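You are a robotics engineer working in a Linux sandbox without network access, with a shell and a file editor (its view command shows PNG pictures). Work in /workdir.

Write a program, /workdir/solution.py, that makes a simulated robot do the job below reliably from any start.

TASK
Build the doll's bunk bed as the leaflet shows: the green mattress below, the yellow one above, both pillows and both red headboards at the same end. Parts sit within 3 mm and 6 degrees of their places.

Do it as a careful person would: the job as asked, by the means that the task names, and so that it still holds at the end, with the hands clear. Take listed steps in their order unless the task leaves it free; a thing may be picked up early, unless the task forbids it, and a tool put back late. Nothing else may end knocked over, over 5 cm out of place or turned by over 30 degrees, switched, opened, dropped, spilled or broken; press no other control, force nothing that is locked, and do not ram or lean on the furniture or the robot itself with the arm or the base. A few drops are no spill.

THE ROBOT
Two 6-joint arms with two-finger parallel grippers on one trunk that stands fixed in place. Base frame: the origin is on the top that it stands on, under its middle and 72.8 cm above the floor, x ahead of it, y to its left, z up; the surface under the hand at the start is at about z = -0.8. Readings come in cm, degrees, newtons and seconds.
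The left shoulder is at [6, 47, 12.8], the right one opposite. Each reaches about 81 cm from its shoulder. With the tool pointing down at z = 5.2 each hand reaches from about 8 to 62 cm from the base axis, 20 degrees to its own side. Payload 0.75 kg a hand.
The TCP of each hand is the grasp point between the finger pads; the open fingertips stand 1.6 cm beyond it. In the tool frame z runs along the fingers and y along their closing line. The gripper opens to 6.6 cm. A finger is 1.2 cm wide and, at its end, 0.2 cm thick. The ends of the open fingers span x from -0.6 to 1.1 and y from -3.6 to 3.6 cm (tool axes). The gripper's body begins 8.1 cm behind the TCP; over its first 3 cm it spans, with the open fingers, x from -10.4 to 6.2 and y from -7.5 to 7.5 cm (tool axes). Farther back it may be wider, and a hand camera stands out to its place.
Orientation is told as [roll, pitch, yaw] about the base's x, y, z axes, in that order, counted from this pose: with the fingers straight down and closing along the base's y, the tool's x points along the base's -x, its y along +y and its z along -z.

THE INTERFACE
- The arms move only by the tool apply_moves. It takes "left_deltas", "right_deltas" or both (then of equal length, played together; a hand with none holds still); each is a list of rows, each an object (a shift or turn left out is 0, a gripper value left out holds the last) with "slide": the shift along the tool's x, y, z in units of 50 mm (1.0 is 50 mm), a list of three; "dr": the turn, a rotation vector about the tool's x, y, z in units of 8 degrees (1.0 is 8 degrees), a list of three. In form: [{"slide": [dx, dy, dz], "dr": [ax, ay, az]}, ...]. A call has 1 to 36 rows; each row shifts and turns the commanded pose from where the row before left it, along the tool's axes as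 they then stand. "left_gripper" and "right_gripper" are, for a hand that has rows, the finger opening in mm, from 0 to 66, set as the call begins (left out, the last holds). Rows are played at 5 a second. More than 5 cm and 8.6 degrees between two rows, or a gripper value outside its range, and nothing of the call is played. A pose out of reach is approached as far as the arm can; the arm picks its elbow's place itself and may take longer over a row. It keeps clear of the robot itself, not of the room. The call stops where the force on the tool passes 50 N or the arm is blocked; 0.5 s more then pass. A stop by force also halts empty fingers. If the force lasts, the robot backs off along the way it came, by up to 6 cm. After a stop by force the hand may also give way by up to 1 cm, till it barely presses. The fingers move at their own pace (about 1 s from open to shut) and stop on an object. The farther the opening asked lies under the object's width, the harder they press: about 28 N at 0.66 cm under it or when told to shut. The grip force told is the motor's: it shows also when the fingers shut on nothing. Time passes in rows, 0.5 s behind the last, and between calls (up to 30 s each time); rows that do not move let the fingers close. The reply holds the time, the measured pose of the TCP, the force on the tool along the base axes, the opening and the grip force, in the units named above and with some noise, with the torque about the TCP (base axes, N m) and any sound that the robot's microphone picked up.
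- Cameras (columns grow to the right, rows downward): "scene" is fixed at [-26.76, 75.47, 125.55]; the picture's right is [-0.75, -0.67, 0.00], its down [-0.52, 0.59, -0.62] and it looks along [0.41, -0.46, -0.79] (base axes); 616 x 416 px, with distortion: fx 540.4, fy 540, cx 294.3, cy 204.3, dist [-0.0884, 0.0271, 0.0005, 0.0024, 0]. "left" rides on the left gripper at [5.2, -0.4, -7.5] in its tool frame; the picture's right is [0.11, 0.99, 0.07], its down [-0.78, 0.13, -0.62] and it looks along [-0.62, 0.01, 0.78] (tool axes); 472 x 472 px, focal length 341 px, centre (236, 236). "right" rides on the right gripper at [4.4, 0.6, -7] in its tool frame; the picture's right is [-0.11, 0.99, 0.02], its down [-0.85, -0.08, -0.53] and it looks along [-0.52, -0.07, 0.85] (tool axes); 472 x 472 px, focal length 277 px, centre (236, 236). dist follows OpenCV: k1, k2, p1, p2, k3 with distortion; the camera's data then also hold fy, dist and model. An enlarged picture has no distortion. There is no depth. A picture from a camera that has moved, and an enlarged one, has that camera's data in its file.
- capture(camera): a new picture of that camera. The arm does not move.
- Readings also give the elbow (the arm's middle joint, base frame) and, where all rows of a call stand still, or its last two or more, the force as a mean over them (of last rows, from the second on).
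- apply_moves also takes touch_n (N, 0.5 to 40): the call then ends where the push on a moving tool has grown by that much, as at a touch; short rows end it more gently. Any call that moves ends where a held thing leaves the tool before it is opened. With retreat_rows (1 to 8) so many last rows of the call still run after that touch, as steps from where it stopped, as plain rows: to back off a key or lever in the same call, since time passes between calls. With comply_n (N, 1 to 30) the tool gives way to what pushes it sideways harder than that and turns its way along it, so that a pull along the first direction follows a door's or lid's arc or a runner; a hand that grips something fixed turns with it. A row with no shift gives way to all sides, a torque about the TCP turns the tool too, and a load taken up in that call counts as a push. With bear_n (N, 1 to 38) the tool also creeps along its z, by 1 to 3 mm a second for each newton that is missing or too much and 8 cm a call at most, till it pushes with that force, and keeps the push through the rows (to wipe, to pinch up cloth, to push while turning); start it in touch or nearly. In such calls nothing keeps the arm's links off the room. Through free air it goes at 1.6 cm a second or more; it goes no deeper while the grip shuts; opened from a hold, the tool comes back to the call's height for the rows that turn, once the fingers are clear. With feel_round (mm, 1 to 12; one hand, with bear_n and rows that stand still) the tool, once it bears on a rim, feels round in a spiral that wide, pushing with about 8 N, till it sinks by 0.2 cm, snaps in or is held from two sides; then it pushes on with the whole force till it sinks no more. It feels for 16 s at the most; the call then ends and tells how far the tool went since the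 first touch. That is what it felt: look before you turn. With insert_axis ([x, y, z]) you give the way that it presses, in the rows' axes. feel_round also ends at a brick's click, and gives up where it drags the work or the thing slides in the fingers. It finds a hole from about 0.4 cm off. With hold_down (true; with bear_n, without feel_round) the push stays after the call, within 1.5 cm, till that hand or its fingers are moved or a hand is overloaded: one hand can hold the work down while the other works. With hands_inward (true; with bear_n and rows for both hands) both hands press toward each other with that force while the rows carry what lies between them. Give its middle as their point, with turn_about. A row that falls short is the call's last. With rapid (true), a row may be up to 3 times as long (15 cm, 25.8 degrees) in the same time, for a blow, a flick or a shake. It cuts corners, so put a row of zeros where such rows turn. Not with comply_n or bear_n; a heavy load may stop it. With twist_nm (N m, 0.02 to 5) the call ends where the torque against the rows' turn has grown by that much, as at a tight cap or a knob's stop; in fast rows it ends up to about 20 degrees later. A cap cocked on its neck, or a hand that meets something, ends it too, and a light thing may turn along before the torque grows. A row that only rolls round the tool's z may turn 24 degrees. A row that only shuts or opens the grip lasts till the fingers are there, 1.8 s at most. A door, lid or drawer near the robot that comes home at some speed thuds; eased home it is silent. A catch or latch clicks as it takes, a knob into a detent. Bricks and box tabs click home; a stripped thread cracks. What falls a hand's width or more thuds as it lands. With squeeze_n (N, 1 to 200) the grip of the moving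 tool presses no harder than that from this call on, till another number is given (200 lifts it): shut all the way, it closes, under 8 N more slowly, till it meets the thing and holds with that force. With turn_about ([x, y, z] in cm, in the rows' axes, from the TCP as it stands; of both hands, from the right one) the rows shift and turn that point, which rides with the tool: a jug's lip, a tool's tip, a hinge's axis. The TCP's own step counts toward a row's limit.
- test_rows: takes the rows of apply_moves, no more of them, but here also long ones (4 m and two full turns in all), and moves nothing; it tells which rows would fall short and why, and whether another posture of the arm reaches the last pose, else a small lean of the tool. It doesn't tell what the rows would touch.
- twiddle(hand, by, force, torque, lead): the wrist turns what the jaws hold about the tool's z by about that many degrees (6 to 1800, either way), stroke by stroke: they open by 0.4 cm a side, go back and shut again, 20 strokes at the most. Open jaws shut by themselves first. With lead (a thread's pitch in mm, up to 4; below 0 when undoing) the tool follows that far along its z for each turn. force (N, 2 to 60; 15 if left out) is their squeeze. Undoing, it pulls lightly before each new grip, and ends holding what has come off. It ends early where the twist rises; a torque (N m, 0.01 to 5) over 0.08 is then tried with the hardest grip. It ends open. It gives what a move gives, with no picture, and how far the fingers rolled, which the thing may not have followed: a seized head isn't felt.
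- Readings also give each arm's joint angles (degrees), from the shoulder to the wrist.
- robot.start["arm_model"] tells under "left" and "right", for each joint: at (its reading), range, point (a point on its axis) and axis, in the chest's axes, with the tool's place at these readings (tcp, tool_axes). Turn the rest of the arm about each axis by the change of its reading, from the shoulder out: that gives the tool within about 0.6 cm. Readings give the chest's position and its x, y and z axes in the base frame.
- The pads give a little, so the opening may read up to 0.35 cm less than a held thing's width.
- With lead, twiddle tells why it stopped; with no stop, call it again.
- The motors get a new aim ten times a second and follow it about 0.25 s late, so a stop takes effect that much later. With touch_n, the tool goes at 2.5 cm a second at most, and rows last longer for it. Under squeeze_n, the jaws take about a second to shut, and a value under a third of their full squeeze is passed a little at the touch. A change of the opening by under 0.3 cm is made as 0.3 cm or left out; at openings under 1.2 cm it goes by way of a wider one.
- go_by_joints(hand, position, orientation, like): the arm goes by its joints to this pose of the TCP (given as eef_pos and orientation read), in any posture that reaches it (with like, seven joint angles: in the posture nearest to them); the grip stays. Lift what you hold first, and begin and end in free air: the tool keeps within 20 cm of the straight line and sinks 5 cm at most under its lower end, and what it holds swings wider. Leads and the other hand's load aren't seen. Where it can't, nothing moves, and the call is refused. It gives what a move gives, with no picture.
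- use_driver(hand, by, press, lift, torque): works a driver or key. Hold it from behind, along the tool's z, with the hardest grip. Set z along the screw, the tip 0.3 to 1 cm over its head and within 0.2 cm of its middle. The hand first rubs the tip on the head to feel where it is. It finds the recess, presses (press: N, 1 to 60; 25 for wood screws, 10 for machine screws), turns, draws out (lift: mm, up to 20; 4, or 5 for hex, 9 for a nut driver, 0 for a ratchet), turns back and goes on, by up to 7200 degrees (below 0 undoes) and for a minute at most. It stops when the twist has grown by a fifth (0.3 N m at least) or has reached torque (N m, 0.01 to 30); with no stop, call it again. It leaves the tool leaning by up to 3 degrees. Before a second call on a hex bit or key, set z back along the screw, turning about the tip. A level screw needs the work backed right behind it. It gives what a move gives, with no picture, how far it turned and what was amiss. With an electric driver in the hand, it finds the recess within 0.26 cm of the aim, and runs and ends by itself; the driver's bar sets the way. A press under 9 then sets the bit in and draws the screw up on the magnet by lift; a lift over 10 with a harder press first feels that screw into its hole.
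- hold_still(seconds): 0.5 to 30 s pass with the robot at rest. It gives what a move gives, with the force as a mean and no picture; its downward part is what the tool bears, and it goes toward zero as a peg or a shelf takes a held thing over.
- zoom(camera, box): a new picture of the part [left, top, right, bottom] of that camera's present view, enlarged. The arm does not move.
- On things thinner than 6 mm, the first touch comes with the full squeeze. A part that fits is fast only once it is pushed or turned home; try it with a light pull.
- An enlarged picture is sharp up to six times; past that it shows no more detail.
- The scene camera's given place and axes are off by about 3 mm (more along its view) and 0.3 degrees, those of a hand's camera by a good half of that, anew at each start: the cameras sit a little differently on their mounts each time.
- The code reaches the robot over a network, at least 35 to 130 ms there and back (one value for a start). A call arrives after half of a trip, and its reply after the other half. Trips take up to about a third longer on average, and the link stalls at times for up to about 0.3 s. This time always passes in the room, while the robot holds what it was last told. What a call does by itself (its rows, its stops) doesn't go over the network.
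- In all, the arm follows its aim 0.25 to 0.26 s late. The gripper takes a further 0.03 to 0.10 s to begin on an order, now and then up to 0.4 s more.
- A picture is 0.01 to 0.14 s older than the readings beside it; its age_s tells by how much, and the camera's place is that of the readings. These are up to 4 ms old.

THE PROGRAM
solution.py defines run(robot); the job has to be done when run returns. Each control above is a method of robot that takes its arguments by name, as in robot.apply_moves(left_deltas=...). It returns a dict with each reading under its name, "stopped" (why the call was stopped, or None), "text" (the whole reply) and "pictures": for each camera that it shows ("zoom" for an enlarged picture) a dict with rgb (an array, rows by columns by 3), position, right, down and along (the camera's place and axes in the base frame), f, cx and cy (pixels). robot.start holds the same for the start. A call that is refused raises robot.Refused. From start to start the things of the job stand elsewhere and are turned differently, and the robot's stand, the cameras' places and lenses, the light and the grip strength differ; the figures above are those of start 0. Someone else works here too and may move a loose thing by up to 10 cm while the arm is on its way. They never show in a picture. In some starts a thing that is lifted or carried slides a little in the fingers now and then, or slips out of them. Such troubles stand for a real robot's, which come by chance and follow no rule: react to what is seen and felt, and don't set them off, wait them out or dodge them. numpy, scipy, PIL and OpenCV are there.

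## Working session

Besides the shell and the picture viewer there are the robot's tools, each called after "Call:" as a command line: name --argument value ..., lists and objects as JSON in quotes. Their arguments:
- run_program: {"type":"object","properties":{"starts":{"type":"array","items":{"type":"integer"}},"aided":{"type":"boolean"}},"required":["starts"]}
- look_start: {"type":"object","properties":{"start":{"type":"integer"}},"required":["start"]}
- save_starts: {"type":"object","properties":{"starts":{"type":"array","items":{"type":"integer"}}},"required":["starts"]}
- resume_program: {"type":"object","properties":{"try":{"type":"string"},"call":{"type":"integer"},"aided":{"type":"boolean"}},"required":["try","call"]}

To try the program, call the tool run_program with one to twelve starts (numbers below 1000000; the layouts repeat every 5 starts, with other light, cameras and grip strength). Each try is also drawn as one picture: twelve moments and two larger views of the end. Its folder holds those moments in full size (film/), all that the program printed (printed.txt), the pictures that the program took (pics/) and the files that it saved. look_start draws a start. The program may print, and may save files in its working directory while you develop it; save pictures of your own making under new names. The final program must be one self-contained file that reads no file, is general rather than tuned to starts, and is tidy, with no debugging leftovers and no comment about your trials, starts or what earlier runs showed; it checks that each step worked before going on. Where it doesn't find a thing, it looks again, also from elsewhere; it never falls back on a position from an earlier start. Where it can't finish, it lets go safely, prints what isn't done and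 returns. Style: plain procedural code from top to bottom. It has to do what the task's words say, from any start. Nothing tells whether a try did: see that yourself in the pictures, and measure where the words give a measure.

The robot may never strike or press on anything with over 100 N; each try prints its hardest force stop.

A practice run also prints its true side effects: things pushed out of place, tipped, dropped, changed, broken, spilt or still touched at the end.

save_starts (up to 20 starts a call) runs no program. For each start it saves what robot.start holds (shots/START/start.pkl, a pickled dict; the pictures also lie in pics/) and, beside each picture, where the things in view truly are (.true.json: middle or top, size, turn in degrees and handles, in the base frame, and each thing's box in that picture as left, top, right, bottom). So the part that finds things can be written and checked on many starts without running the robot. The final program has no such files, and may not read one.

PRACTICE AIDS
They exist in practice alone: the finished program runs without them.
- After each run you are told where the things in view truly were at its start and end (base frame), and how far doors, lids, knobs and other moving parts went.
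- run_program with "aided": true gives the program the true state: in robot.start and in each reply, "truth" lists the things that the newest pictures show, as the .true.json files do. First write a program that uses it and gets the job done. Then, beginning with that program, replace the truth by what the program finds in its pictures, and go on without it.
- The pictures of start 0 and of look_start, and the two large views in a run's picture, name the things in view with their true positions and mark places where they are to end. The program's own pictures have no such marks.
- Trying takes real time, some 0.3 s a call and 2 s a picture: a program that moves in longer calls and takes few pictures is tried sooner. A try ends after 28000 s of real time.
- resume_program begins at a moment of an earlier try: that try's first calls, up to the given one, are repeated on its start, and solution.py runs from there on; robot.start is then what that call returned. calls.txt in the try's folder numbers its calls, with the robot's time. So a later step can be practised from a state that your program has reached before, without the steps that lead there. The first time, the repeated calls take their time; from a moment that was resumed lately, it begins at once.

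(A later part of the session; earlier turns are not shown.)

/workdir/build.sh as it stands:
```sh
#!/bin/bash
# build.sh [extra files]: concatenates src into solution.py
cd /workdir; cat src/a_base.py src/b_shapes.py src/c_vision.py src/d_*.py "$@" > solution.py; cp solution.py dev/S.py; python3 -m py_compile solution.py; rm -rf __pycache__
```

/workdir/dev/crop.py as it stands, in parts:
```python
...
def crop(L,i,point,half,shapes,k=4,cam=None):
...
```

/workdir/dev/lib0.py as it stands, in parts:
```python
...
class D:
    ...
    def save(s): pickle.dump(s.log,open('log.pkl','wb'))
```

```bash
cd /workdir && grep -B1 -A7 'FORGET' runs/048_start95/log.txt | grep -v ' move \| bed ' | cut -c1-150; grep -B4 -A3 'PICK slat False' runs/048_start99/log.txt | grep -v ' move ' | cut -c1-150;  grep -B9 'PUTBACK' runs/048_start97/log.txt | grep -v ' move ' | cut -c1-170; python3 dev/rel.py post 046 048 | head -4
```

```text
[728/81] FORGET upper frame [30.18 23.86 1.96]
[728/81]   look False #133:0.04,0.06,0.02,0.02,0.02 [0 0 0 0 0 0]
[728/81] PICK upper frame False 6.56
[728/81] STEP ('upper frame', 'lower frame', (0, 0, 9.2)) call 273
[971/88] STEP ('slat', 'upper frame', (-5, 0, -1.2)) call 391
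[971/88] plan slat (3.23, 'right', 'lean', -5) [63 -67 108 2 43 69]
[976/88]   look False #185:0.92,0.93,0.92,0.93,0.90 [0.06 -0.23 0.81 -0.04 -7.66 0.12]
[976/88] PICK slat False 6.6
[976/88] STEP ('slat', 'upper frame', (-5, 0, -1.2)) call 393
[976/89] plan slat (3.14, 'right', 'lean', -30) [79 -65 108 -36 52 109]
[910/92]   meas True 1.67 #154:69,0.91 n1:0.82 d [0 0.1 -0.1 -0.6 0.4 0.4] off [0.31 0.26 4.52 0.63 -12.72 -0.39] reg [0.02 0.03 0.03]
[917/93]   meas True 1.67 #158:73,0.91 n1:0.85 d [0 0 0 -0.7 0 0.2] off [0.21 0 2.55 -0.07 -12.76 -0.32] reg [0.01 0 0.03]
[929/93]   ease False draws 1 [0.06 -0.02 2.15] [0.1 -0.05 1.21] [0.23 -0.1 0.84] [0.33 -0.11 0.84] end [0.76 -0.11 0.94]
[941/94]   meas True 1.67 #162:74,0.93 n29:0.80 d [0.2 0 -0.1 1.1 -11.6 -0.1] off [0.12 0.02 2.26 -11.66 -10.88 -1.12] reg [0.02 0 0.04]
[941/94] PUTBACK slat
88 kicks 0
0.07 046_start82 (-8.2, -3.7, miss [0.04 0.05 0.25] F [  7.6 -15.9   2.3] off [ 0.06 -0.01  0.04 -0.09  0.45  0.12] bed [0.07 0.02 0.12] True
0.06 046_start80 (8.2, -3.7,  miss [ 0.13 -0.02  0.34] F [ 1.1 -2.4 16.2] off [-0.02 -0.09  0.13  0.61 -0.3   0.03] bed [-0.03  0.05 -0.15] True
0.06 048_start93 (-8.2, -3.7, miss [ 0.01 -0.05  0.28] F [  4.8 -15.2   1.5] off [-0.01 -0.04  0.06 -0.14 -0.09 -0.19] bed [ 0.05 -0.01  0.21] True
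```

```bash
cd /workdir && ./build.sh && md5sum solution.py && cp solution.py /tmp/final_049.py; tail -20 solution.py
```

```text
a3470690879c23a2573ae59b53ab4c7b  solution.py

def steps_left(job):
    return [step for step in STEPS if not any(thing['seated'] == step for thing in job['things'])]


def run(robot):
    job = start_job(robot)
    arms = list(job['arms'].values())
    if not any(calibrate(job, order) for order in (arms, arms[::-1], arms)):
        print('Not done: the lower frame was not found, so nothing was built.')
        return
    survey(job, [kind for kind in KINDS if kind != 'lower frame'], BOARD_PLACES, (0, 1), False, 0.74)
    tried = []
    while steps_left(job) and tried.count(steps_left(job)[0]) < 8:
        tried.append(steps_left(job)[0])
        try_step(job, tried[-1])
    for arm in arms:
        stand_by(job, arm)
    if steps_left(job):
        print('Not done:', ', '.join(step[0] for step in steps_left(job)))
```

Call:
run_program --starts '[100,101,102,103,104,105,106,107,108,109,110,111]'

```text
start 100: the program ran to its end; ended at 871 s after 568 calls; force stops 0; side effects: none; picture: runs/049_start100/film.png
truly, at the start (base frame, cm): bed post middle [39.1, 31.5, 4.9], turned 72.0 degrees; bed post middle [39.4, 27.8, 4.9], turned 76.0 degrees; bed post middle [39.8, 24.1, 4.9], turned 6.0 degrees; bed post middle [40.1, 20.3, 4.9], turned -174.0 degrees; upper bunk frame middle [30.9, 23.9, 2.3], turned -95.0 degrees; bed slat middle [23.9, -13.3, 1.1], turned 90.0 degrees; bed slat middle [24.4, -17.9, 1.1], turned -55.0 degrees; bed slat middle [24.8, -22.6, 1.1], turned -85.0 degrees; green mattress middle [20.0, 24.1, 1.3], turned -85.0 degrees; yellow mattress middle [28.8, -30.2, 1.3],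 turned 5.0 degrees; guard rail middle [37.3, -15.3, 2.3], turned 95.0 degrees; bunk ladder middle [39.3, -26.9, 7.0], turned -85.0 degrees; lower bunk frame middle [25.8, 2.5, 2.9], turned -85.0 degrees; blue work board middle [32.8, 3.1, 0.6], turned -85.0 degrees; leaflet middle [55.8, 43.9, 12.5], turned -85.0 degrees
truly, at the end (base frame, cm): bed post middle [21.5, 9.9, 6.4], turned 22.0 degrees; bed post middle [23.0, -5.4, 6.4], turned 31.0 degrees; bed post middle [28.4, 10.6, 6.4], turned -15.0 degrees; bed post middle [29.9, -4.8, 6.4], turned 165.0 degrees; upper bunk frame middle [25.7, 2.6, 12.1], turned -84.0 degrees; green mattress middle [25.8, 2.7, 3.6], turned -84.0 degrees; yellow mattress middle [25.6, 2.4, 12.2], turned -84.0 degrees; guard rail middle [22.0, 4.7, 12.4], turned 95.0 degrees; bunk ladder middle [22.3, -2.0, 7.0], turned -84.0 degrees; lower bunk frame middle [25.7, 2.6, 2.9], turned -84.0 degrees; blue work board middle [32.8, 3.1, 0.6], turned -85.0 degrees
truly, parts that move: toy crane skip slides from 0 (shut) to 150 (open) mm: -0 at the start, -0 to -0 on the way, -0 at the end

start 101: the program ran to its end; ended at 851 s after 546 calls; force stops 0; side effects: none; picture: runs/049_start101/film.png
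truly, at the start (base frame, cm): bed post middle [42.7, 25.9, 5.2], turned -1.0 degrees; bed post middle [42.4, 22.1, 5.2], turned 104.0 degrees; bed post middle [42.1, 18.2, 5.2], turned -67.0 degrees; bed post middle [41.8, 14.4, 5.2], turned -43.0 degrees; upper bunk frame middle [33.8, 21.0, 2.5], turned 84.0 degrees; bed slat middle [19.5, -16.7, 1.3], turned -95.0 degrees; bed slat middle [19.1, -21.5, 1.3], turned 85.0 degrees; bed slat middle [18.7, -26.3, 1.3], turned 85.0 degrees; green mattress middle [22.1, 21.8, 1.5], turned -95.0 degrees; yellow mattress middle [21.5, -34.8, 1.5], turned -5.0 degrees; guard rail middle [32.7, -21.2, 2.5], turned 85.0 degrees; bunk ladder middle [32.6, -33.3, 7.4], turned -95.0 degrees; lower bunk frame middle [24.1, -1.1, 3.1], turned -95.0 degrees; blue work board middle [31.4, -1.7, 0.8], turned -95.0 degrees; leaflet middle [61.0, 34.6, 12.6], turned -95.0 degrees
truly, at the end (base frame, cm): bed post middle [27.2, -9.3, 6.8], turned -38.0 degrees; bed post middle [21.3, 7.1, 6.8], turned 84.0 degrees; bed post middle [28.4, 6.5, 6.8], turned -80.0 degrees; bed post middle [20.1, -8.7, 6.8], turned -65.0 degrees; upper bunk frame middle [24.3, -1.1, 12.6], turned -95.0 degrees; green mattress middle [24.2, -1.0, 3.8], turned -94.0 degrees; yellow mattress middle [24.1, -1.3, 12.7], turned -95.0 degrees; guard rail middle [20.9, 1.7, 12.9], turned 85.0 degrees; bunk ladder middle [19.9, -5.1, 7.4], turned -94.0 degrees; lower bunk frame middle [24.2, -1.1, 3.1], turned -95.0 degrees; blue work board middle [31.4, -1.7, 0.8], turned -95.0 degrees
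truly, parts that move: toy till eight key slides from 0 (shut) to 3 (open) mm: -0 at the start, -0 to -0 on the way, -0 at the end; toy crane skip slides from 0 (shut) to 150 (open) mm: -0 at the start, -0 to -0 on the way, -0 at the end

start 102: the program ran to its end; ended at 811 s after 549 calls; force stops 0; side effects: none; picture: runs/049_start102/film.png
truly, at the start (base frame, cm): bed post middle [41.7, 30.2, 5.5], turned -162.0 degrees; bed post middle [41.7, 26.3, 5.5], turned 8.0 degrees; bed post middle [41.7, 22.4, 5.5], turned 38.0 degrees; bed post middle [41.7, 18.5, 5.5], turned -100.0 degrees; upper bunk frame middle [33.2, 25.0, 2.8], turned 82.0 degrees; bed slat middle [21.5, -14.9, 1.5], turned 90.0 degrees; bed slat middle [21.5, -19.8, 1.5], turned 139.0 degrees; bed slat middle [21.5, -24.7, 1.5], turned -90.0 degrees; green mattress middle [21.1, 24.4, 1.7], turned -90.0 degrees; yellow mattress middle [24.9, -33.0, 1.7], turned 0.0 degrees; guard rail middle [35.3, -18.3, 2.8], turned 91.0 degrees; bunk ladder middle [36.1, -30.6, 7.7], turned -90.0 degrees; lower bunk frame middle [25.0, 1.3, 3.4], turned -90.0 degrees; blue work board middle [32.3, 1.3, 1.0], turned -90.0 degrees; leaflet middle [59.1, 39.8, 12.8], turned -90.0 degrees
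truly, at the end (base frame, cm): bed post middle [21.4, -6.6, 7.1], turned 142.0 degrees; bed post middle [28.7, 9.5, 7.1], turned -22.0 degrees; bed post middle [21.4, 9.5, 7.1], turned 4.0 degrees; bed post middle [28.6, -6.6, 7.1], turned -130.0 degrees; upper bunk frame middle [25.0, 1.4, 13.0], turned -90.0 degrees; green mattress middle [25.1, 1.6, 4.1], turned -90.0 degrees; yellow mattress middle [25.0, 1.3, 13.1], turned -90.0 degrees; guard rail middle [21.4, 4.0, 13.4], turned 90.0 degrees; bunk ladder middle [21.0, -3.0, 7.7], turned -90.0 degrees; lower bunk frame middle [25.0, 1.5, 3.4], turned -90.0 degrees; blue work board middle [32.3, 1.3, 1.0], turned -90.0 degrees

start 103: the program ran to its end; ended at 862 s after 565 calls; force stops 0; side effects: none; picture: runs/049_start103/film.png
truly, at the start (base frame, cm): bed post middle [40.6, 27.5, 5.7], turned 180.0 degrees; bed post middle [40.3, 23.8, 5.7], turned 103.0 degrees; bed post middle [40.1, 20.0, 5.7], turned -134.0 degrees; bed post middle [39.9, 16.2, 5.7], turned -3.0 degrees; upper bunk frame middle [33.2, 21.2, 3.0], turned 93.0 degrees; bed slat middle [18.7, -14.7, 1.8], turned 87.0 degrees; bed slat middle [18.4, -19.4, 1.8], turned -93.0 degrees; bed slat middle [16.8, -24.5, 1.8], turned -82.0 degrees; green mattress middle [20.4, 23.0, 2.0], turned -93.0 degrees; yellow mattress middle [21.0, -32.3, 2.0], turned -3.0 degrees; guard rail middle [31.7, -18.8, 3.0], turned 87.0 degrees; bunk ladder middle [31.9, -30.6, 7.8], turned -93.0 degrees; lower bunk frame middle [22.9, 0.7, 3.6], turned -93.0 degrees; blue work board middle [30.0, 0.3, 1.4], turned -93.0 degrees; leaflet middle [58.9, 37.1, 13.2], turned -93.0 degrees; toy crane jib middle [72.2,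 -4.5, 14.4], turned to 0.0 degrees (shut 0.0, open 90.0)
truly, at the end (base frame, cm): bed post middle [26.7, 8.3, 7.2], turned 124.0 degrees; bed post middle [19.8, 8.7, 7.2], turned 74.0 degrees; bed post middle [25.9, -7.2, 7.2], turned -153.0 degrees; bed post middle [18.9, -6.8, 7.2], turned -42.0 degrees; upper bunk frame middle [22.8, 0.8, 12.8], turned -93.0 degrees; green mattress middle [22.8, 0.9, 4.3], turned -94.0 degrees; yellow mattress middle [22.8, 0.6, 13.0], turned -93.0 degrees; guard rail middle [19.5, 3.5, 13.2], turned 86.0 degrees; bunk ladder middle [18.7, -3.3, 7.8], turned -93.0 degrees; lower bunk frame middle [22.8, 0.8, 3.6], turned -93.0 degrees; blue work board middle [30.0, 0.3, 1.4], turned -93.0 degrees
truly, parts that move: toy crane jib turns from 0 (shut) to 90 (open) degrees: 0 at the start, 0 to 0 on the way, 0 at the end; toy crane crank turns from 0 (shut) to 720 (open) degrees: -0 at the start, -0 to -0 on the way, -0 at the end; toy crane skip slides from 0 (shut) to 150 (open) mm: -0 at the start, -0 to -0 on the way, -0 at the end

start 104: the program ran to its end; ended at 913 s after 620 calls; force stops 0; side effects: none; picture: runs/049_start104/film.png
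truly, at the start (base frame, cm): bed post middle [41.8, 31.2, 5.1], turned -72.0 degrees; bed post middle [41.8, 27.3, 5.1], turned 115.0 degrees; bed post middle [41.7, 23.5, 5.1], turned 89.0 degrees; bed post middle [41.7, 19.6, 5.1], turned 108.0 degrees; upper bunk frame middle [32.5, 27.3, 2.4], turned 86.0 degrees; bed slat middle [21.6, -12.8, 1.2], turned 89.0 degrees; bed slat middle [21.1, -16.9, 1.2], turned -86.0 degrees; bed slat middle [21.4, -22.4, 1.2], turned -91.0 degrees; green mattress middle [21.6, 25.7, 1.4], turned -91.0 degrees; yellow mattress middle [24.7, -30.6, 1.4], turned -1.0 degrees; guard rail middle [35.0, -16.3, 2.4], turned 89.0 degrees; bunk ladder middle [35.8, -28.4, 7.3], turned -91.0 degrees; lower bunk frame middle [25.1, 3.0, 3.0], turned -91.0 degrees; blue work board middle [32.3, 2.9, 0.7], turned -91.0 degrees; leaflet middle [59.5, 41.1, 12.5], turned -91.0 degrees
truly, at the end (base frame, cm): bed post middle [21.6, -4.9, 6.6], turned -115.0 degrees; bed post middle [28.8, 10.9, 6.6], turned 88.0 degrees; bed post middle [21.6, 10.9, 6.6], turned 61.0 degrees; bed post middle [28.7, -4.9, 6.6], turned 101.0 degrees; upper bunk frame middle [25.2, 3.0, 12.4], turned -90.0 degrees; green mattress middle [25.3, 3.1, 3.7], turned -90.0 degrees; yellow mattress middle [25.2, 3.0, 12.6], turned -90.0 degrees; guard rail middle [21.6, 5.6, 12.8], turned 89.0 degrees; bunk ladder middle [21.2, -1.3, 7.3], turned -90.0 degrees; lower bunk frame middle [25.2, 3.0, 3.0], turned -90.0 degrees; blue work board middle [32.3, 2.9, 0.7], turned -91.0 degrees
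truly, parts that move: toy crane jib turns from 0 (shut) to 90 (open) degrees: 0 at the start, 0 to 0 on the way, 0 at the end; toy crane crank turns from 0 (shut) to 720 (open) degrees: -0 at the start, -0 to -0 on the way, -0 at the end

start 105: the program ran to its end; ended at 848 s after 574 calls; force stops 0; side effects: none; picture: runs/049_start105/film.png
truly, at the start (base frame, cm): bed post middle [39.1, 31.5, 4.9], turned 72.0 degrees; bed post middle [39.4, 27.8, 4.9], turned 76.0 degrees; bed post middle [39.8, 24.1, 4.9], turned 6.0 degrees; bed post middle [40.1, 20.3, 4.9], turned -174.0 degrees; upper bunk frame middle [30.9, 23.9, 2.3], turned -95.0 degrees; bed slat middle [23.9, -13.3, 1.1], turned 90.0 degrees; bed slat middle [24.4, -17.9, 1.1], turned -55.0 degrees; bed slat middle [24.8, -22.6, 1.1], turned -85.0 degrees; green mattress middle [20.0, 24.1, 1.3], turned -85.0 degrees; yellow mattress middle [28.8, -30.2, 1.3], turned 5.0 degrees; guard rail middle [37.3, -15.3, 2.3], turned 95.0 degrees; bunk ladder middle [39.3, -26.9, 7.0], turned -85.0 degrees; lower bunk frame middle [25.8, 2.5, 2.9], turned -85.0 degrees; blue work board middle [32.8, 3.1, 0.6], turned -85.0 degrees; leaflet middle [55.8, 43.9, 12.5], turned -85.0 degrees
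truly, at the end (base frame, cm): bed post middle [23.1, -5.7, 6.4], turned 26.0 degrees; bed post middle [21.5, 9.6, 6.4], turned 32.0 degrees; bed post middle [28.4, 10.3, 6.4], turned -19.0 degrees; bed post middle [30.0, -5.0, 6.4], turned 175.0 degrees; upper bunk frame middle [25.8, 2.3, 12.1], turned -84.0 degrees; green mattress middle [25.7, 2.2, 3.6], turned -84.0 degrees; yellow mattress middle [25.7, 2.3, 12.2], turned -84.0 degrees; guard rail middle [22.1, 4.4, 12.4], turned 95.0 degrees; bunk ladder middle [22.3, -2.3, 7.0], turned -84.0 degrees; lower bunk frame middle [25.7, 2.3, 2.9], turned -84.0 degrees; blue work board middle [32.8, 3.1, 0.6], turned -85.0 degrees
truly, parts that move: toy crane skip slides from 0 (shut) to 150 (open) mm: -0 at the start, -0 to -0 on the way, -0 at the end

start 106: the program ran to its end; ended at 959 s after 633 calls; force stops 0; side effects: none; picture: runs/049_start106/film.png
truly, at the start (base frame, cm): bed post middle [42.7, 25.9, 5.2], turned -1.0 degrees; bed post middle [42.4, 22.1, 5.2], turned 104.0 degrees; bed post middle [42.1, 18.2, 5.2], turned -67.0 degrees; bed post middle [41.8, 14.4, 5.2], turned -43.0 degrees; upper bunk frame middle [33.8, 21.0, 2.5], turned 84.0 degrees; bed slat middle [19.5, -16.7, 1.3], turned -95.0 degrees; bed slat middle [19.1, -21.5, 1.3], turned 85.0 degrees; bed slat middle [18.7, -26.3, 1.3], turned 85.0 degrees; green mattress middle [22.1, 21.8, 1.5], turned -95.0 degrees; yellow mattress middle [21.5, -34.8, 1.5], turned -5.0 degrees; guard rail middle [32.7, -21.2, 2.5], turned 85.0 degrees; bunk ladder middle [32.7, -33.3, 7.4], turned -95.0 degrees; lower bunk frame middle [24.1, -1.1, 3.1], turned -95.0 degrees; blue work board middle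 [31.4, -1.7, 0.8], turned -95.0 degrees; leaflet middle [61.0, 34.6, 12.6], turned -95.0 degrees; toy crane jib middle [78.2, -17.4, 13.8], turned to 0.0 degrees (shut 0.0, open 90.0)
truly, at the end (base frame, cm): bed post middle [27.1, -9.2, 6.8], turned -26.0 degrees; bed post middle [21.2, 7.2, 6.8], turned 71.0 degrees; bed post middle [28.4, 6.6, 6.8], turned -81.0 degrees; bed post middle [20.0, -8.6, 6.8], turned -71.0 degrees; upper bunk frame middle [24.2, -1.0, 12.6], turned -95.0 degrees; green mattress middle [24.3, -1.0, 3.8], turned -94.0 degrees; yellow mattress middle [24.3, -1.0, 12.7], turned -94.0 degrees; guard rail middle [20.9, 1.8, 12.9], turned 86.0 degrees; bunk ladder middle [19.9, -5.0, 7.4], turned -94.0 degrees; lower bunk frame middle [24.1, -1.0, 3.1], turned -95.0 degrees; blue work board middle [31.4, -1.7, 0.8], turned -95.0 degrees
truly, parts that move: toy crane jib turns from 0 (shut) to 90 (open) degrees: 0 at the start, 0 to 0 on the way, 0 at the end; toy till eight key slides from 0 (shut) to 3 (open) mm: -0 at the start, -0 to -0 on the way, -0 at the end; toy crane skip slides from 0 (shut) to 150 (open) mm: -0 at the start, -0 to -0 on the way, -0 at the end

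start 107: the program ran to its end; ended at 847 s after 563 calls; force stops 0; side effects: none; picture: runs/049_start107/film.png
truly, at the start (base frame, cm): bed post middle [41.7, 30.2, 5.5], turned -162.0 degrees; bed post middle [41.7, 26.3, 5.5], turned 8.0 degrees; bed post middle [41.7, 22.4, 5.5], turned 38.0 degrees; bed post middle [41.7, 18.5, 5.5], turned -100.0 degrees; upper bunk frame middle [33.2, 25.0, 2.8], turned 82.0 degrees; bed slat middle [21.5, -14.9, 1.5], turned 90.0 degrees; bed slat middle [21.5, -19.8, 1.5], turned 139.0 degrees; bed slat middle [21.5, -24.7, 1.5], turned -90.0 degrees; green mattress middle [21.1, 24.4, 1.7], turned -90.0 degrees; yellow mattress middle [24.9, -33.0, 1.7], turned 0.0 degrees; guard rail middle [35.3, -18.3, 2.8], turned 91.0 degrees; bunk ladder middle [36.1, -30.6, 7.7], turned -90.0 degrees; lower bunk frame middle [25.0, 1.3, 3.4], turned -90.0 degrees; blue work board middle [32.3, 1.3, 1.0], turned -90.0 degrees; leaflet middle [59.1, 39.8, 12.8], turned -90.0 degrees
truly, at the end (base frame, cm): bed post middle [28.6, -6.8, 7.1], turned 167.0 degrees; bed post middle [28.6, 9.3, 7.1], turned -23.0 degrees; bed post middle [21.3, 9.4, 7.1], turned 4.0 degrees; bed post middle [21.3, -6.7, 7.1], turned -130.0 degrees; upper bunk frame middle [25.0, 1.3, 13.0], turned -90.0 degrees; green mattress middle [25.0, 1.2, 4.1], turned -91.0 degrees; yellow mattress middle [25.0, 1.2, 13.1], turned -90.0 degrees; guard rail middle [21.4, 3.9, 13.4], turned 90.0 degrees; bunk ladder middle [20.9, -3.1, 7.7], turned -90.0 degrees; lower bunk frame middle [24.9, 1.3, 3.4], turned -90.0 degrees; blue work board middle [32.3, 1.3, 1.0], turned -90.0 degrees

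start 108: the program ran to its end; ended at 986 s after 664 calls; force stops 0; side effects: none; picture: runs/049_start108/film.png
truly, at the start (base frame, cm): bed post middle [40.6, 27.5, 5.7], turned 180.0 degrees; bed post middle [40.3, 23.8, 5.7], turned 103.0 degrees; bed post middle [40.1, 20.0, 5.7], turned -134.0 degrees; bed post middle [39.9, 16.2, 5.7], turned -3.0 degrees; upper bunk frame middle [33.2, 21.2, 3.0], turned 93.0 degrees; bed slat middle [18.7, -14.7, 1.8], turned 87.0 degrees; bed slat middle [18.4, -19.4, 1.8], turned -93.0 degrees; bed slat middle [16.8, -24.5, 1.8], turned -82.0 degrees; green mattress middle [20.4, 23.0, 2.0], turned -93.0 degrees; yellow mattress middle [21.0, -32.3, 2.0], turned -3.0 degrees; guard rail middle [31.7, -18.8, 3.0], turned 87.0 degrees; bunk ladder middle [32.0, -30.6, 7.8], turned -93.0 degrees; lower bunk frame middle [22.9, 0.7, 3.6], turned -93.0 degrees; blue work board middle [30.0, 0.3, 1.4], turned -93.0 degrees; leaflet middle [58.9, 37.1, 13.2], turned -93.0 degrees; toy crane jib middle [72.2, -4.5, 14.4], turned to 0.0 degrees (shut 0.0, open 90.0)
truly, at the end (base frame, cm): bed post middle [19.9, 8.6, 7.2], turned 132.0 degrees; bed post middle [26.9, 8.2, 7.2], turned 71.0 degrees; bed post middle [26.1, -7.2, 7.2], turned -168.0 degrees; bed post middle [19.1, -6.9, 7.2], turned -36.0 degrees; upper bunk frame middle [23.0, 0.7, 12.8], turned -93.0 degrees; green mattress middle [23.0, 0.8, 4.3], turned -93.0 degrees; yellow mattress middle [22.9, 0.5, 13.0], turned -93.0 degrees; guard rail middle [19.7, 3.4, 13.2], turned 86.0 degrees; bunk ladder middle [18.9, -3.3, 7.8], turned -93.0 degrees; lower bunk frame middle [23.0, 0.7, 3.6], turned -93.0 degrees; blue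 work board middle [30.0, 0.3, 1.4], turned -93.0 degrees
truly, parts that move: toy crane jib turns from 0 (shut) to 90 (open) degrees: 0 at the start, 0 to 0 on the way, 0 at the end; toy crane skip slides from 0 (shut) to 150 (open) mm: -0 at the start, -0 to -0 on the way, -0 at the end

start 109: the program ran to its end; ended at 811 s after 537 calls; force stops 0; side effects: none; picture: runs/049_start109/film.png
truly, at the start (base frame, cm): bed post middle [41.8, 31.2, 5.1], turned -72.0 degrees; bed post middle [41.8, 27.3, 5.1], turned 115.0 degrees; bed post middle [41.7, 23.5, 5.1], turned 89.0 degrees; bed post middle [41.7, 19.6, 5.1], turned 108.0 degrees; upper bunk frame middle [32.5, 27.3, 2.4], turned 86.0 degrees; bed slat middle [21.6, -12.8, 1.2], turned 89.0 degrees; bed slat middle [21.1, -16.9, 1.2], turned -86.0 degrees; bed slat middle [21.4, -22.4, 1.2], turned -91.0 degrees; green mattress middle [21.6, 25.7, 1.4], turned -91.0 degrees; yellow mattress middle [24.7, -30.6, 1.4], turned -1.0 degrees; guard rail middle [35.0, -16.3, 2.4], turned 89.0 degrees; bunk ladder middle [35.7, -28.4, 7.3], turned -91.0 degrees; lower bunk frame middle [25.1, 3.0, 3.0], turned -91.0 degrees; blue work board middle [32.3, 2.9, 0.7], turned -91.0 degrees; leaflet middle [59.5, 41.1, 12.5], turned -91.0 degrees; toy crane jib middle [76.2, 1.2, 13.7], turned to 0.0 degrees (shut 0.0, open 90.0)
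truly, at the end (base frame, cm): bed post middle [28.8, 10.8, 6.6], turned -113.0 degrees; bed post middle [21.7, 11.0, 6.6], turned 84.0 degrees; bed post middle [21.4, -4.8, 6.6], turned 61.0 degrees; bed post middle [28.5, -4.9, 6.6], turned 99.0 degrees; upper bunk frame middle [25.1, 3.0, 12.4], turned -91.0 degrees; green mattress middle [25.1, 3.2, 3.7], turned -91.0 degrees; yellow mattress middle [25.0, 2.9, 12.6], turned -92.0 degrees; guard rail middle [21.6, 5.6, 12.8], turned 88.0 degrees; bunk ladder middle [21.1, -1.3, 7.3], turned -91.0 degrees; lower bunk frame middle [25.1, 3.0, 3.0], turned -91.0 degrees; blue work board middle [32.3, 2.9, 0.7], turned -91.0 degrees
truly, parts that move: toy crane jib turns from 0 (shut) to 90 (open) degrees: 0 at the start, 0 to 0 on the way, 0 at the end; toy crane crank turns from 0 (shut) to 720 (open) degrees: -0 at the start, -0 to -0 on the way, -0 at the end

start 110: the program ran to its end; ended at 825 s after 541 calls; force stops 0; side effects: none; picture: runs/049_start110/film.png
truly, at the start (base frame, cm): bed post middle [39.1, 31.5, 4.9], turned 72.0 degrees; bed post middle [39.4, 27.8, 4.9], turned 76.0 degrees; bed post middle [39.8, 24.1, 4.9], turned 6.0 degrees; bed post middle [40.1, 20.3, 4.9], turned -174.0 degrees; upper bunk frame middle [30.9, 23.9, 2.3], turned -95.0 degrees; bed slat middle [23.9, -13.3, 1.1], turned 90.0 degrees; bed slat middle [24.4, -17.9, 1.1], turned -55.0 degrees; bed slat middle [24.8, -22.6, 1.1], turned -85.0 degrees; green mattress middle [20.0, 24.1, 1.3], turned -85.0 degrees; yellow mattress middle [28.8, -30.2, 1.3], turned 5.0 degrees; guard rail middle [37.3, -15.3, 2.3], turned 95.0 degrees; bunk ladder middle [39.3, -26.9, 7.0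], turned -85.0 degrees; lower bunk frame middle [25.8, 2.5, 2.9], turned -85.0 degrees; blue work board middle [32.8, 3.1, 0.6], turned -85.0 degrees; leaflet middle [55.8, 43.9, 12.5], turned -85.0 degrees
truly, at the end (base frame, cm): bed post middle [30.0, -4.9, 6.4], turned 28.0 degrees; bed post middle [23.1, -5.5, 6.4], turned 31.0 degrees; bed post middle [28.6, 10.5, 6.4], turned -16.0 degrees; bed post middle [21.7, 9.8, 6.4], turned 166.0 degrees; upper bunk frame middle [25.8, 2.5, 12.1], turned -85.0 degrees; green mattress middle [25.8, 2.5, 3.6], turned -85.0 degrees; yellow mattress middle [25.9, 2.3, 12.2], turned -84.0 degrees; guard rail middle [22.1, 4.6, 12.4], turned 95.0 degrees; bunk ladder middle [22.4, -2.1, 7.0], turned -84.0 degrees; lower bunk frame middle [25.8, 2.5, 2.9], turned -85.0 degrees; blue work board middle [32.8, 3.1, 0.6], turned -85.0 degrees
truly, parts that move: toy crane skip slides from 0 (shut) to 150 (open) mm: -0 at the start, -0 to -0 on the way, -0 at the end

start 111: the program ran to its end; ended at 911 s after 571 calls; force stops 0; side effects: none; picture: runs/049_start111/film.png
truly, at the start (base frame, cm): bed post middle [42.7, 25.9, 5.2], turned -1.0 degrees; bed post middle [42.4, 22.1, 5.2], turned 104.0 degrees; bed post middle [42.1, 18.2, 5.2], turned -67.0 degrees; bed post middle [41.8, 14.4, 5.2], turned -43.0 degrees; upper bunk frame middle [33.8, 21.0, 2.5], turned 84.0 degrees; bed slat middle [19.5, -16.7, 1.3], turned -95.0 degrees; bed slat middle [19.1, -21.5, 1.3], turned 85.0 degrees; bed slat middle [18.7, -26.3, 1.3], turned 85.0 degrees; green mattress middle [22.1, 21.8, 1.5], turned -95.0 degrees; yellow mattress middle [21.5, -34.8, 1.5], turned -5.0 degrees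; guard rail middle [32.7, -21.2, 2.5], turned 85.0 degrees; bunk ladder middle [32.7, -33.3, 7.4], turned -95.0 degrees; lower bunk frame middle [24.1, -1.1, 3.1], turned -95.0 degrees; blue work board middle [31.4, -1.7, 0.8], turned -95.0 degrees; leaflet middle [61.0, 34.6, 12.6], turned -95.0 degrees
truly, at the end (base frame, cm): bed post middle [26.5, -9.6, 6.8], turned -23.0 degrees; bed post middle [21.2, 7.0, 6.8], turned 70.0 degrees; bed post middle [28.3, 6.2, 6.8], turned -89.0 degrees; bed post middle [19.4, -8.8, 6.8], turned -70.0 degrees; upper bunk frame middle [23.9, -1.3, 12.6], turned -96.0 degrees; green mattress middle [23.8, -1.2, 3.8], turned -96.0 degrees; yellow mattress middle [23.7, -1.5, 12.7], turned -96.0 degrees; guard rail middle [20.6, 1.6, 12.9], turned 83.0 degrees; bunk ladder middle [19.4, -5.2, 7.4], turned -96.0 degrees; lower bunk frame middle [23.8, -1.3, 3.1], turned -96.0 degrees; blue work board middle [31.4, -1.7, 0.8], turned -95.0 degrees
truly, parts that move: toy till total key slides from 0 (shut) to 3 (open) mm: -0 at the start, -0 to -0 on the way, -0 at the end; toy crane skip slides from 0 (shut) to 150 (open) mm: -0 at the start, -0 to -0 on the way, -0 at the end
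```

```bash
cd /workdir && md5sum solution.py && wc -l solution.py && ls runs | tail -14 && for d in runs/049_start*; do echo $d; cat $d/printed.txt | tail -3; done; grep -n "open(\|truth\|imwrite\|\.save(" solution.py
```

```text
a3470690879c23a2573ae59b53ab4c7b  solution.py
1465 solution.py
048_start98
048_start99
049_start100
049_start101
049_start102
049_start103
049_start104
049_start105
049_start106
049_start107
049_start108
049_start109
049_start110
049_start111
runs/049_start100
runs/049_start101
runs/049_start102
runs/049_start103
runs/049_start104
runs/049_start105
runs/049_start106
runs/049_start107
runs/049_start108
runs/049_start109
runs/049_start110
runs/049_start111
```

View /workdir/runs/049_start111/film.png

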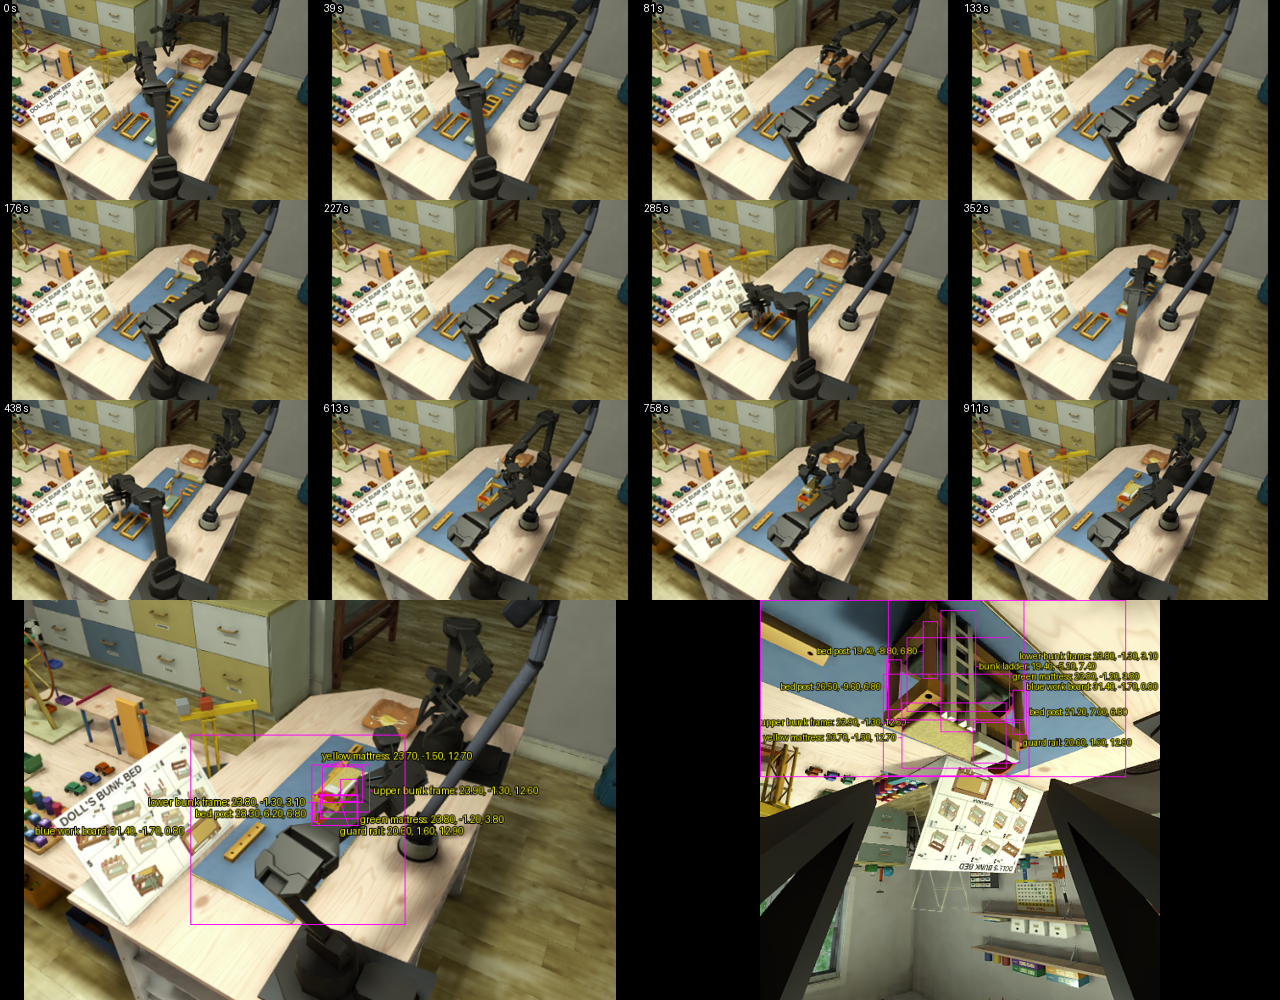

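```bash
cd /workdir && ls runs/049_start111; head -5 runs/049_start111/calls.txt | cut -c1-220; for d in runs/049_start*; do echo "$d $(wc -l < $d/calls.txt) $(tail -1 $d/calls.txt | cut -c1-100)"; done; grep -il "slip\|left the\|thud\|stopp" runs/049_start*/calls.txt; grep -ih "slip\|left the\|thud\|stopp" runs/049_start*/calls.txt | cut -c1-200 | head -30
```

```text
calls.txt
film
film.png
pics
printed.txt
solution.py
1 3.9 s apply_moves
2 7.5 s apply_moves
3 11.2 s apply_moves
4 11.3 s capture
5 21.8 s apply_moves
runs/049_start100 568 568 870.8 s apply_moves
runs/049_start101 546 546 851.1 s apply_moves
runs/049_start102 549 549 811.3 s apply_moves
runs/049_start103 565 565 861.8 s apply_moves
runs/049_start104 620 620 912.7 s apply_moves
runs/049_start105 574 574 847.5 s apply_moves
runs/049_start106 633 633 959.3 s apply_moves
runs/049_start107 563 563 847.0 s apply_moves
runs/049_start108 664 664 986.4 s apply_moves
runs/049_start109 537 537 810.7 s apply_moves
runs/049_start110 541 541 824.5 s apply_moves
runs/049_start111 571 571 910.7 s apply_moves
```

```bash
cd /workdir && python3 -c "
from PIL import Image
import glob
ds=sorted(glob.glob('runs/049_start*'))
W=Image.new('RGB',(4*400,3*400))
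for i,d in enumerate(ds):
    im=Image.open(d+'/film.png').convert('RGB').crop((760,600,1160,1000))
    W.paste(im,((i%4)*400,(i//4)*400))
W.save('/tmp/ends049.png')
"
```

```text
(no output)
```

View /tmp/ends049.png

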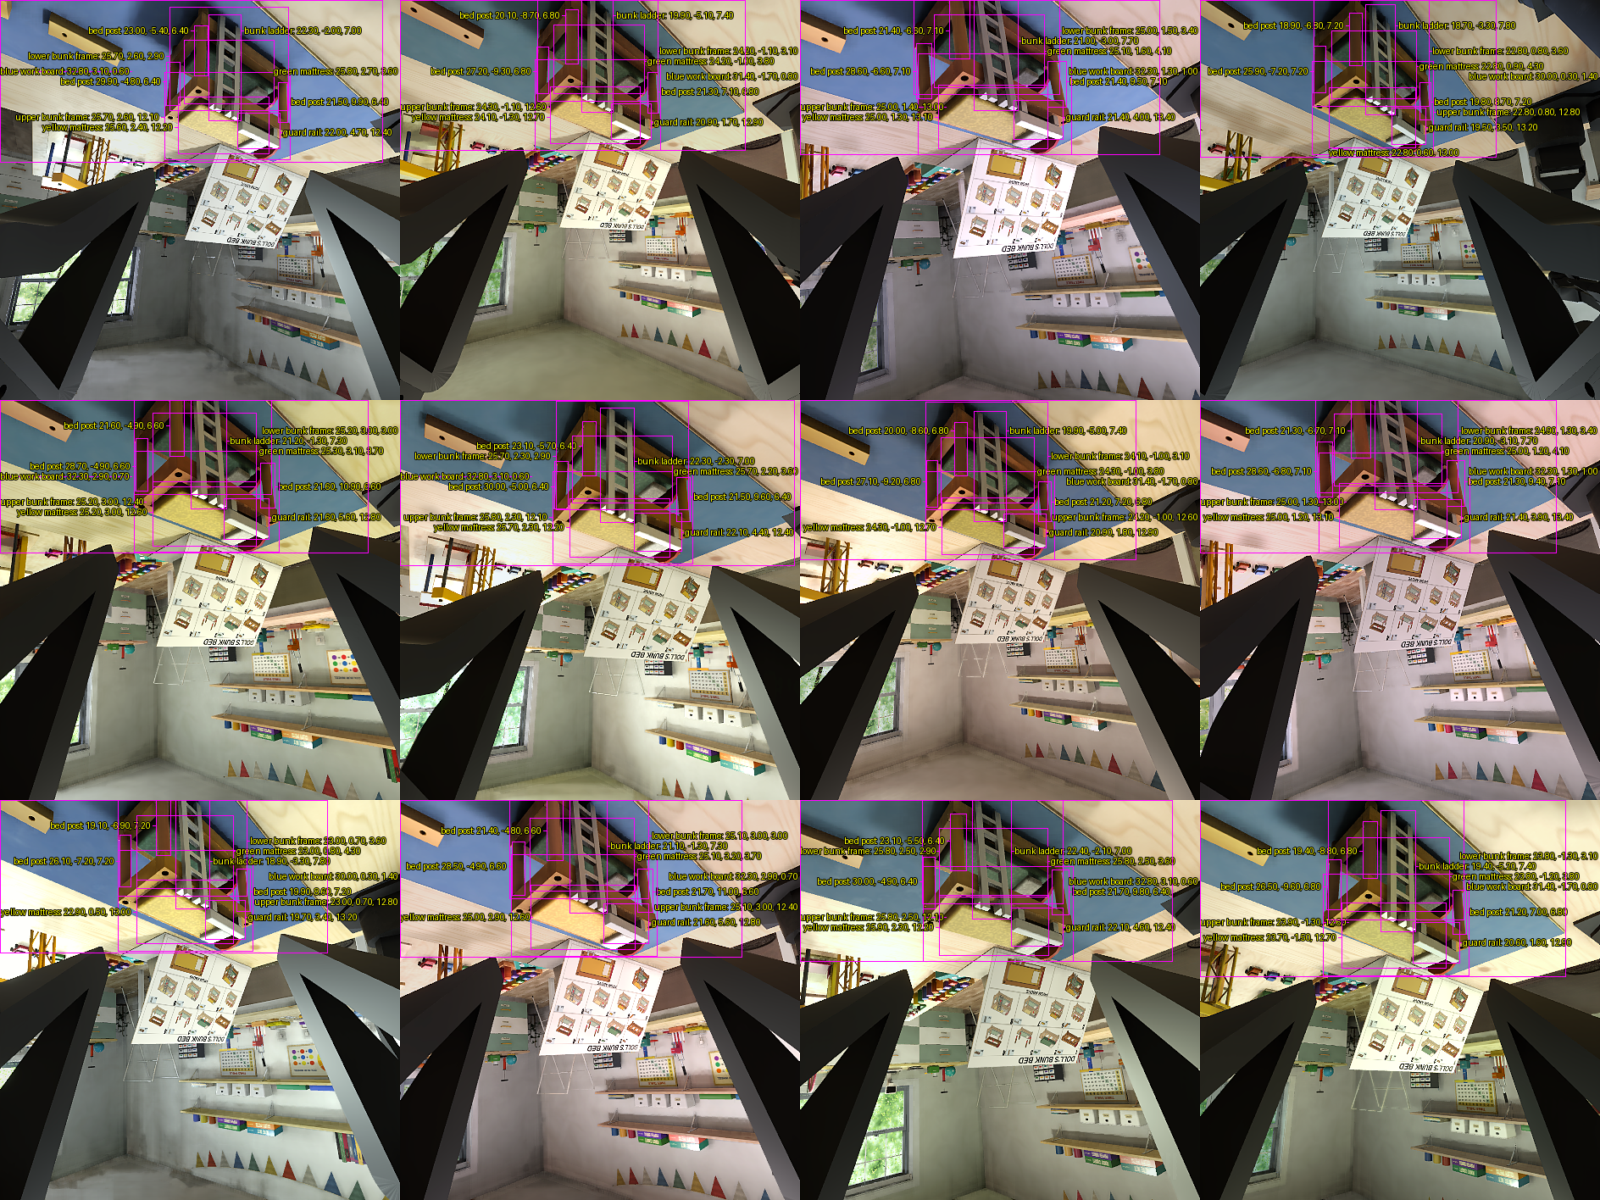

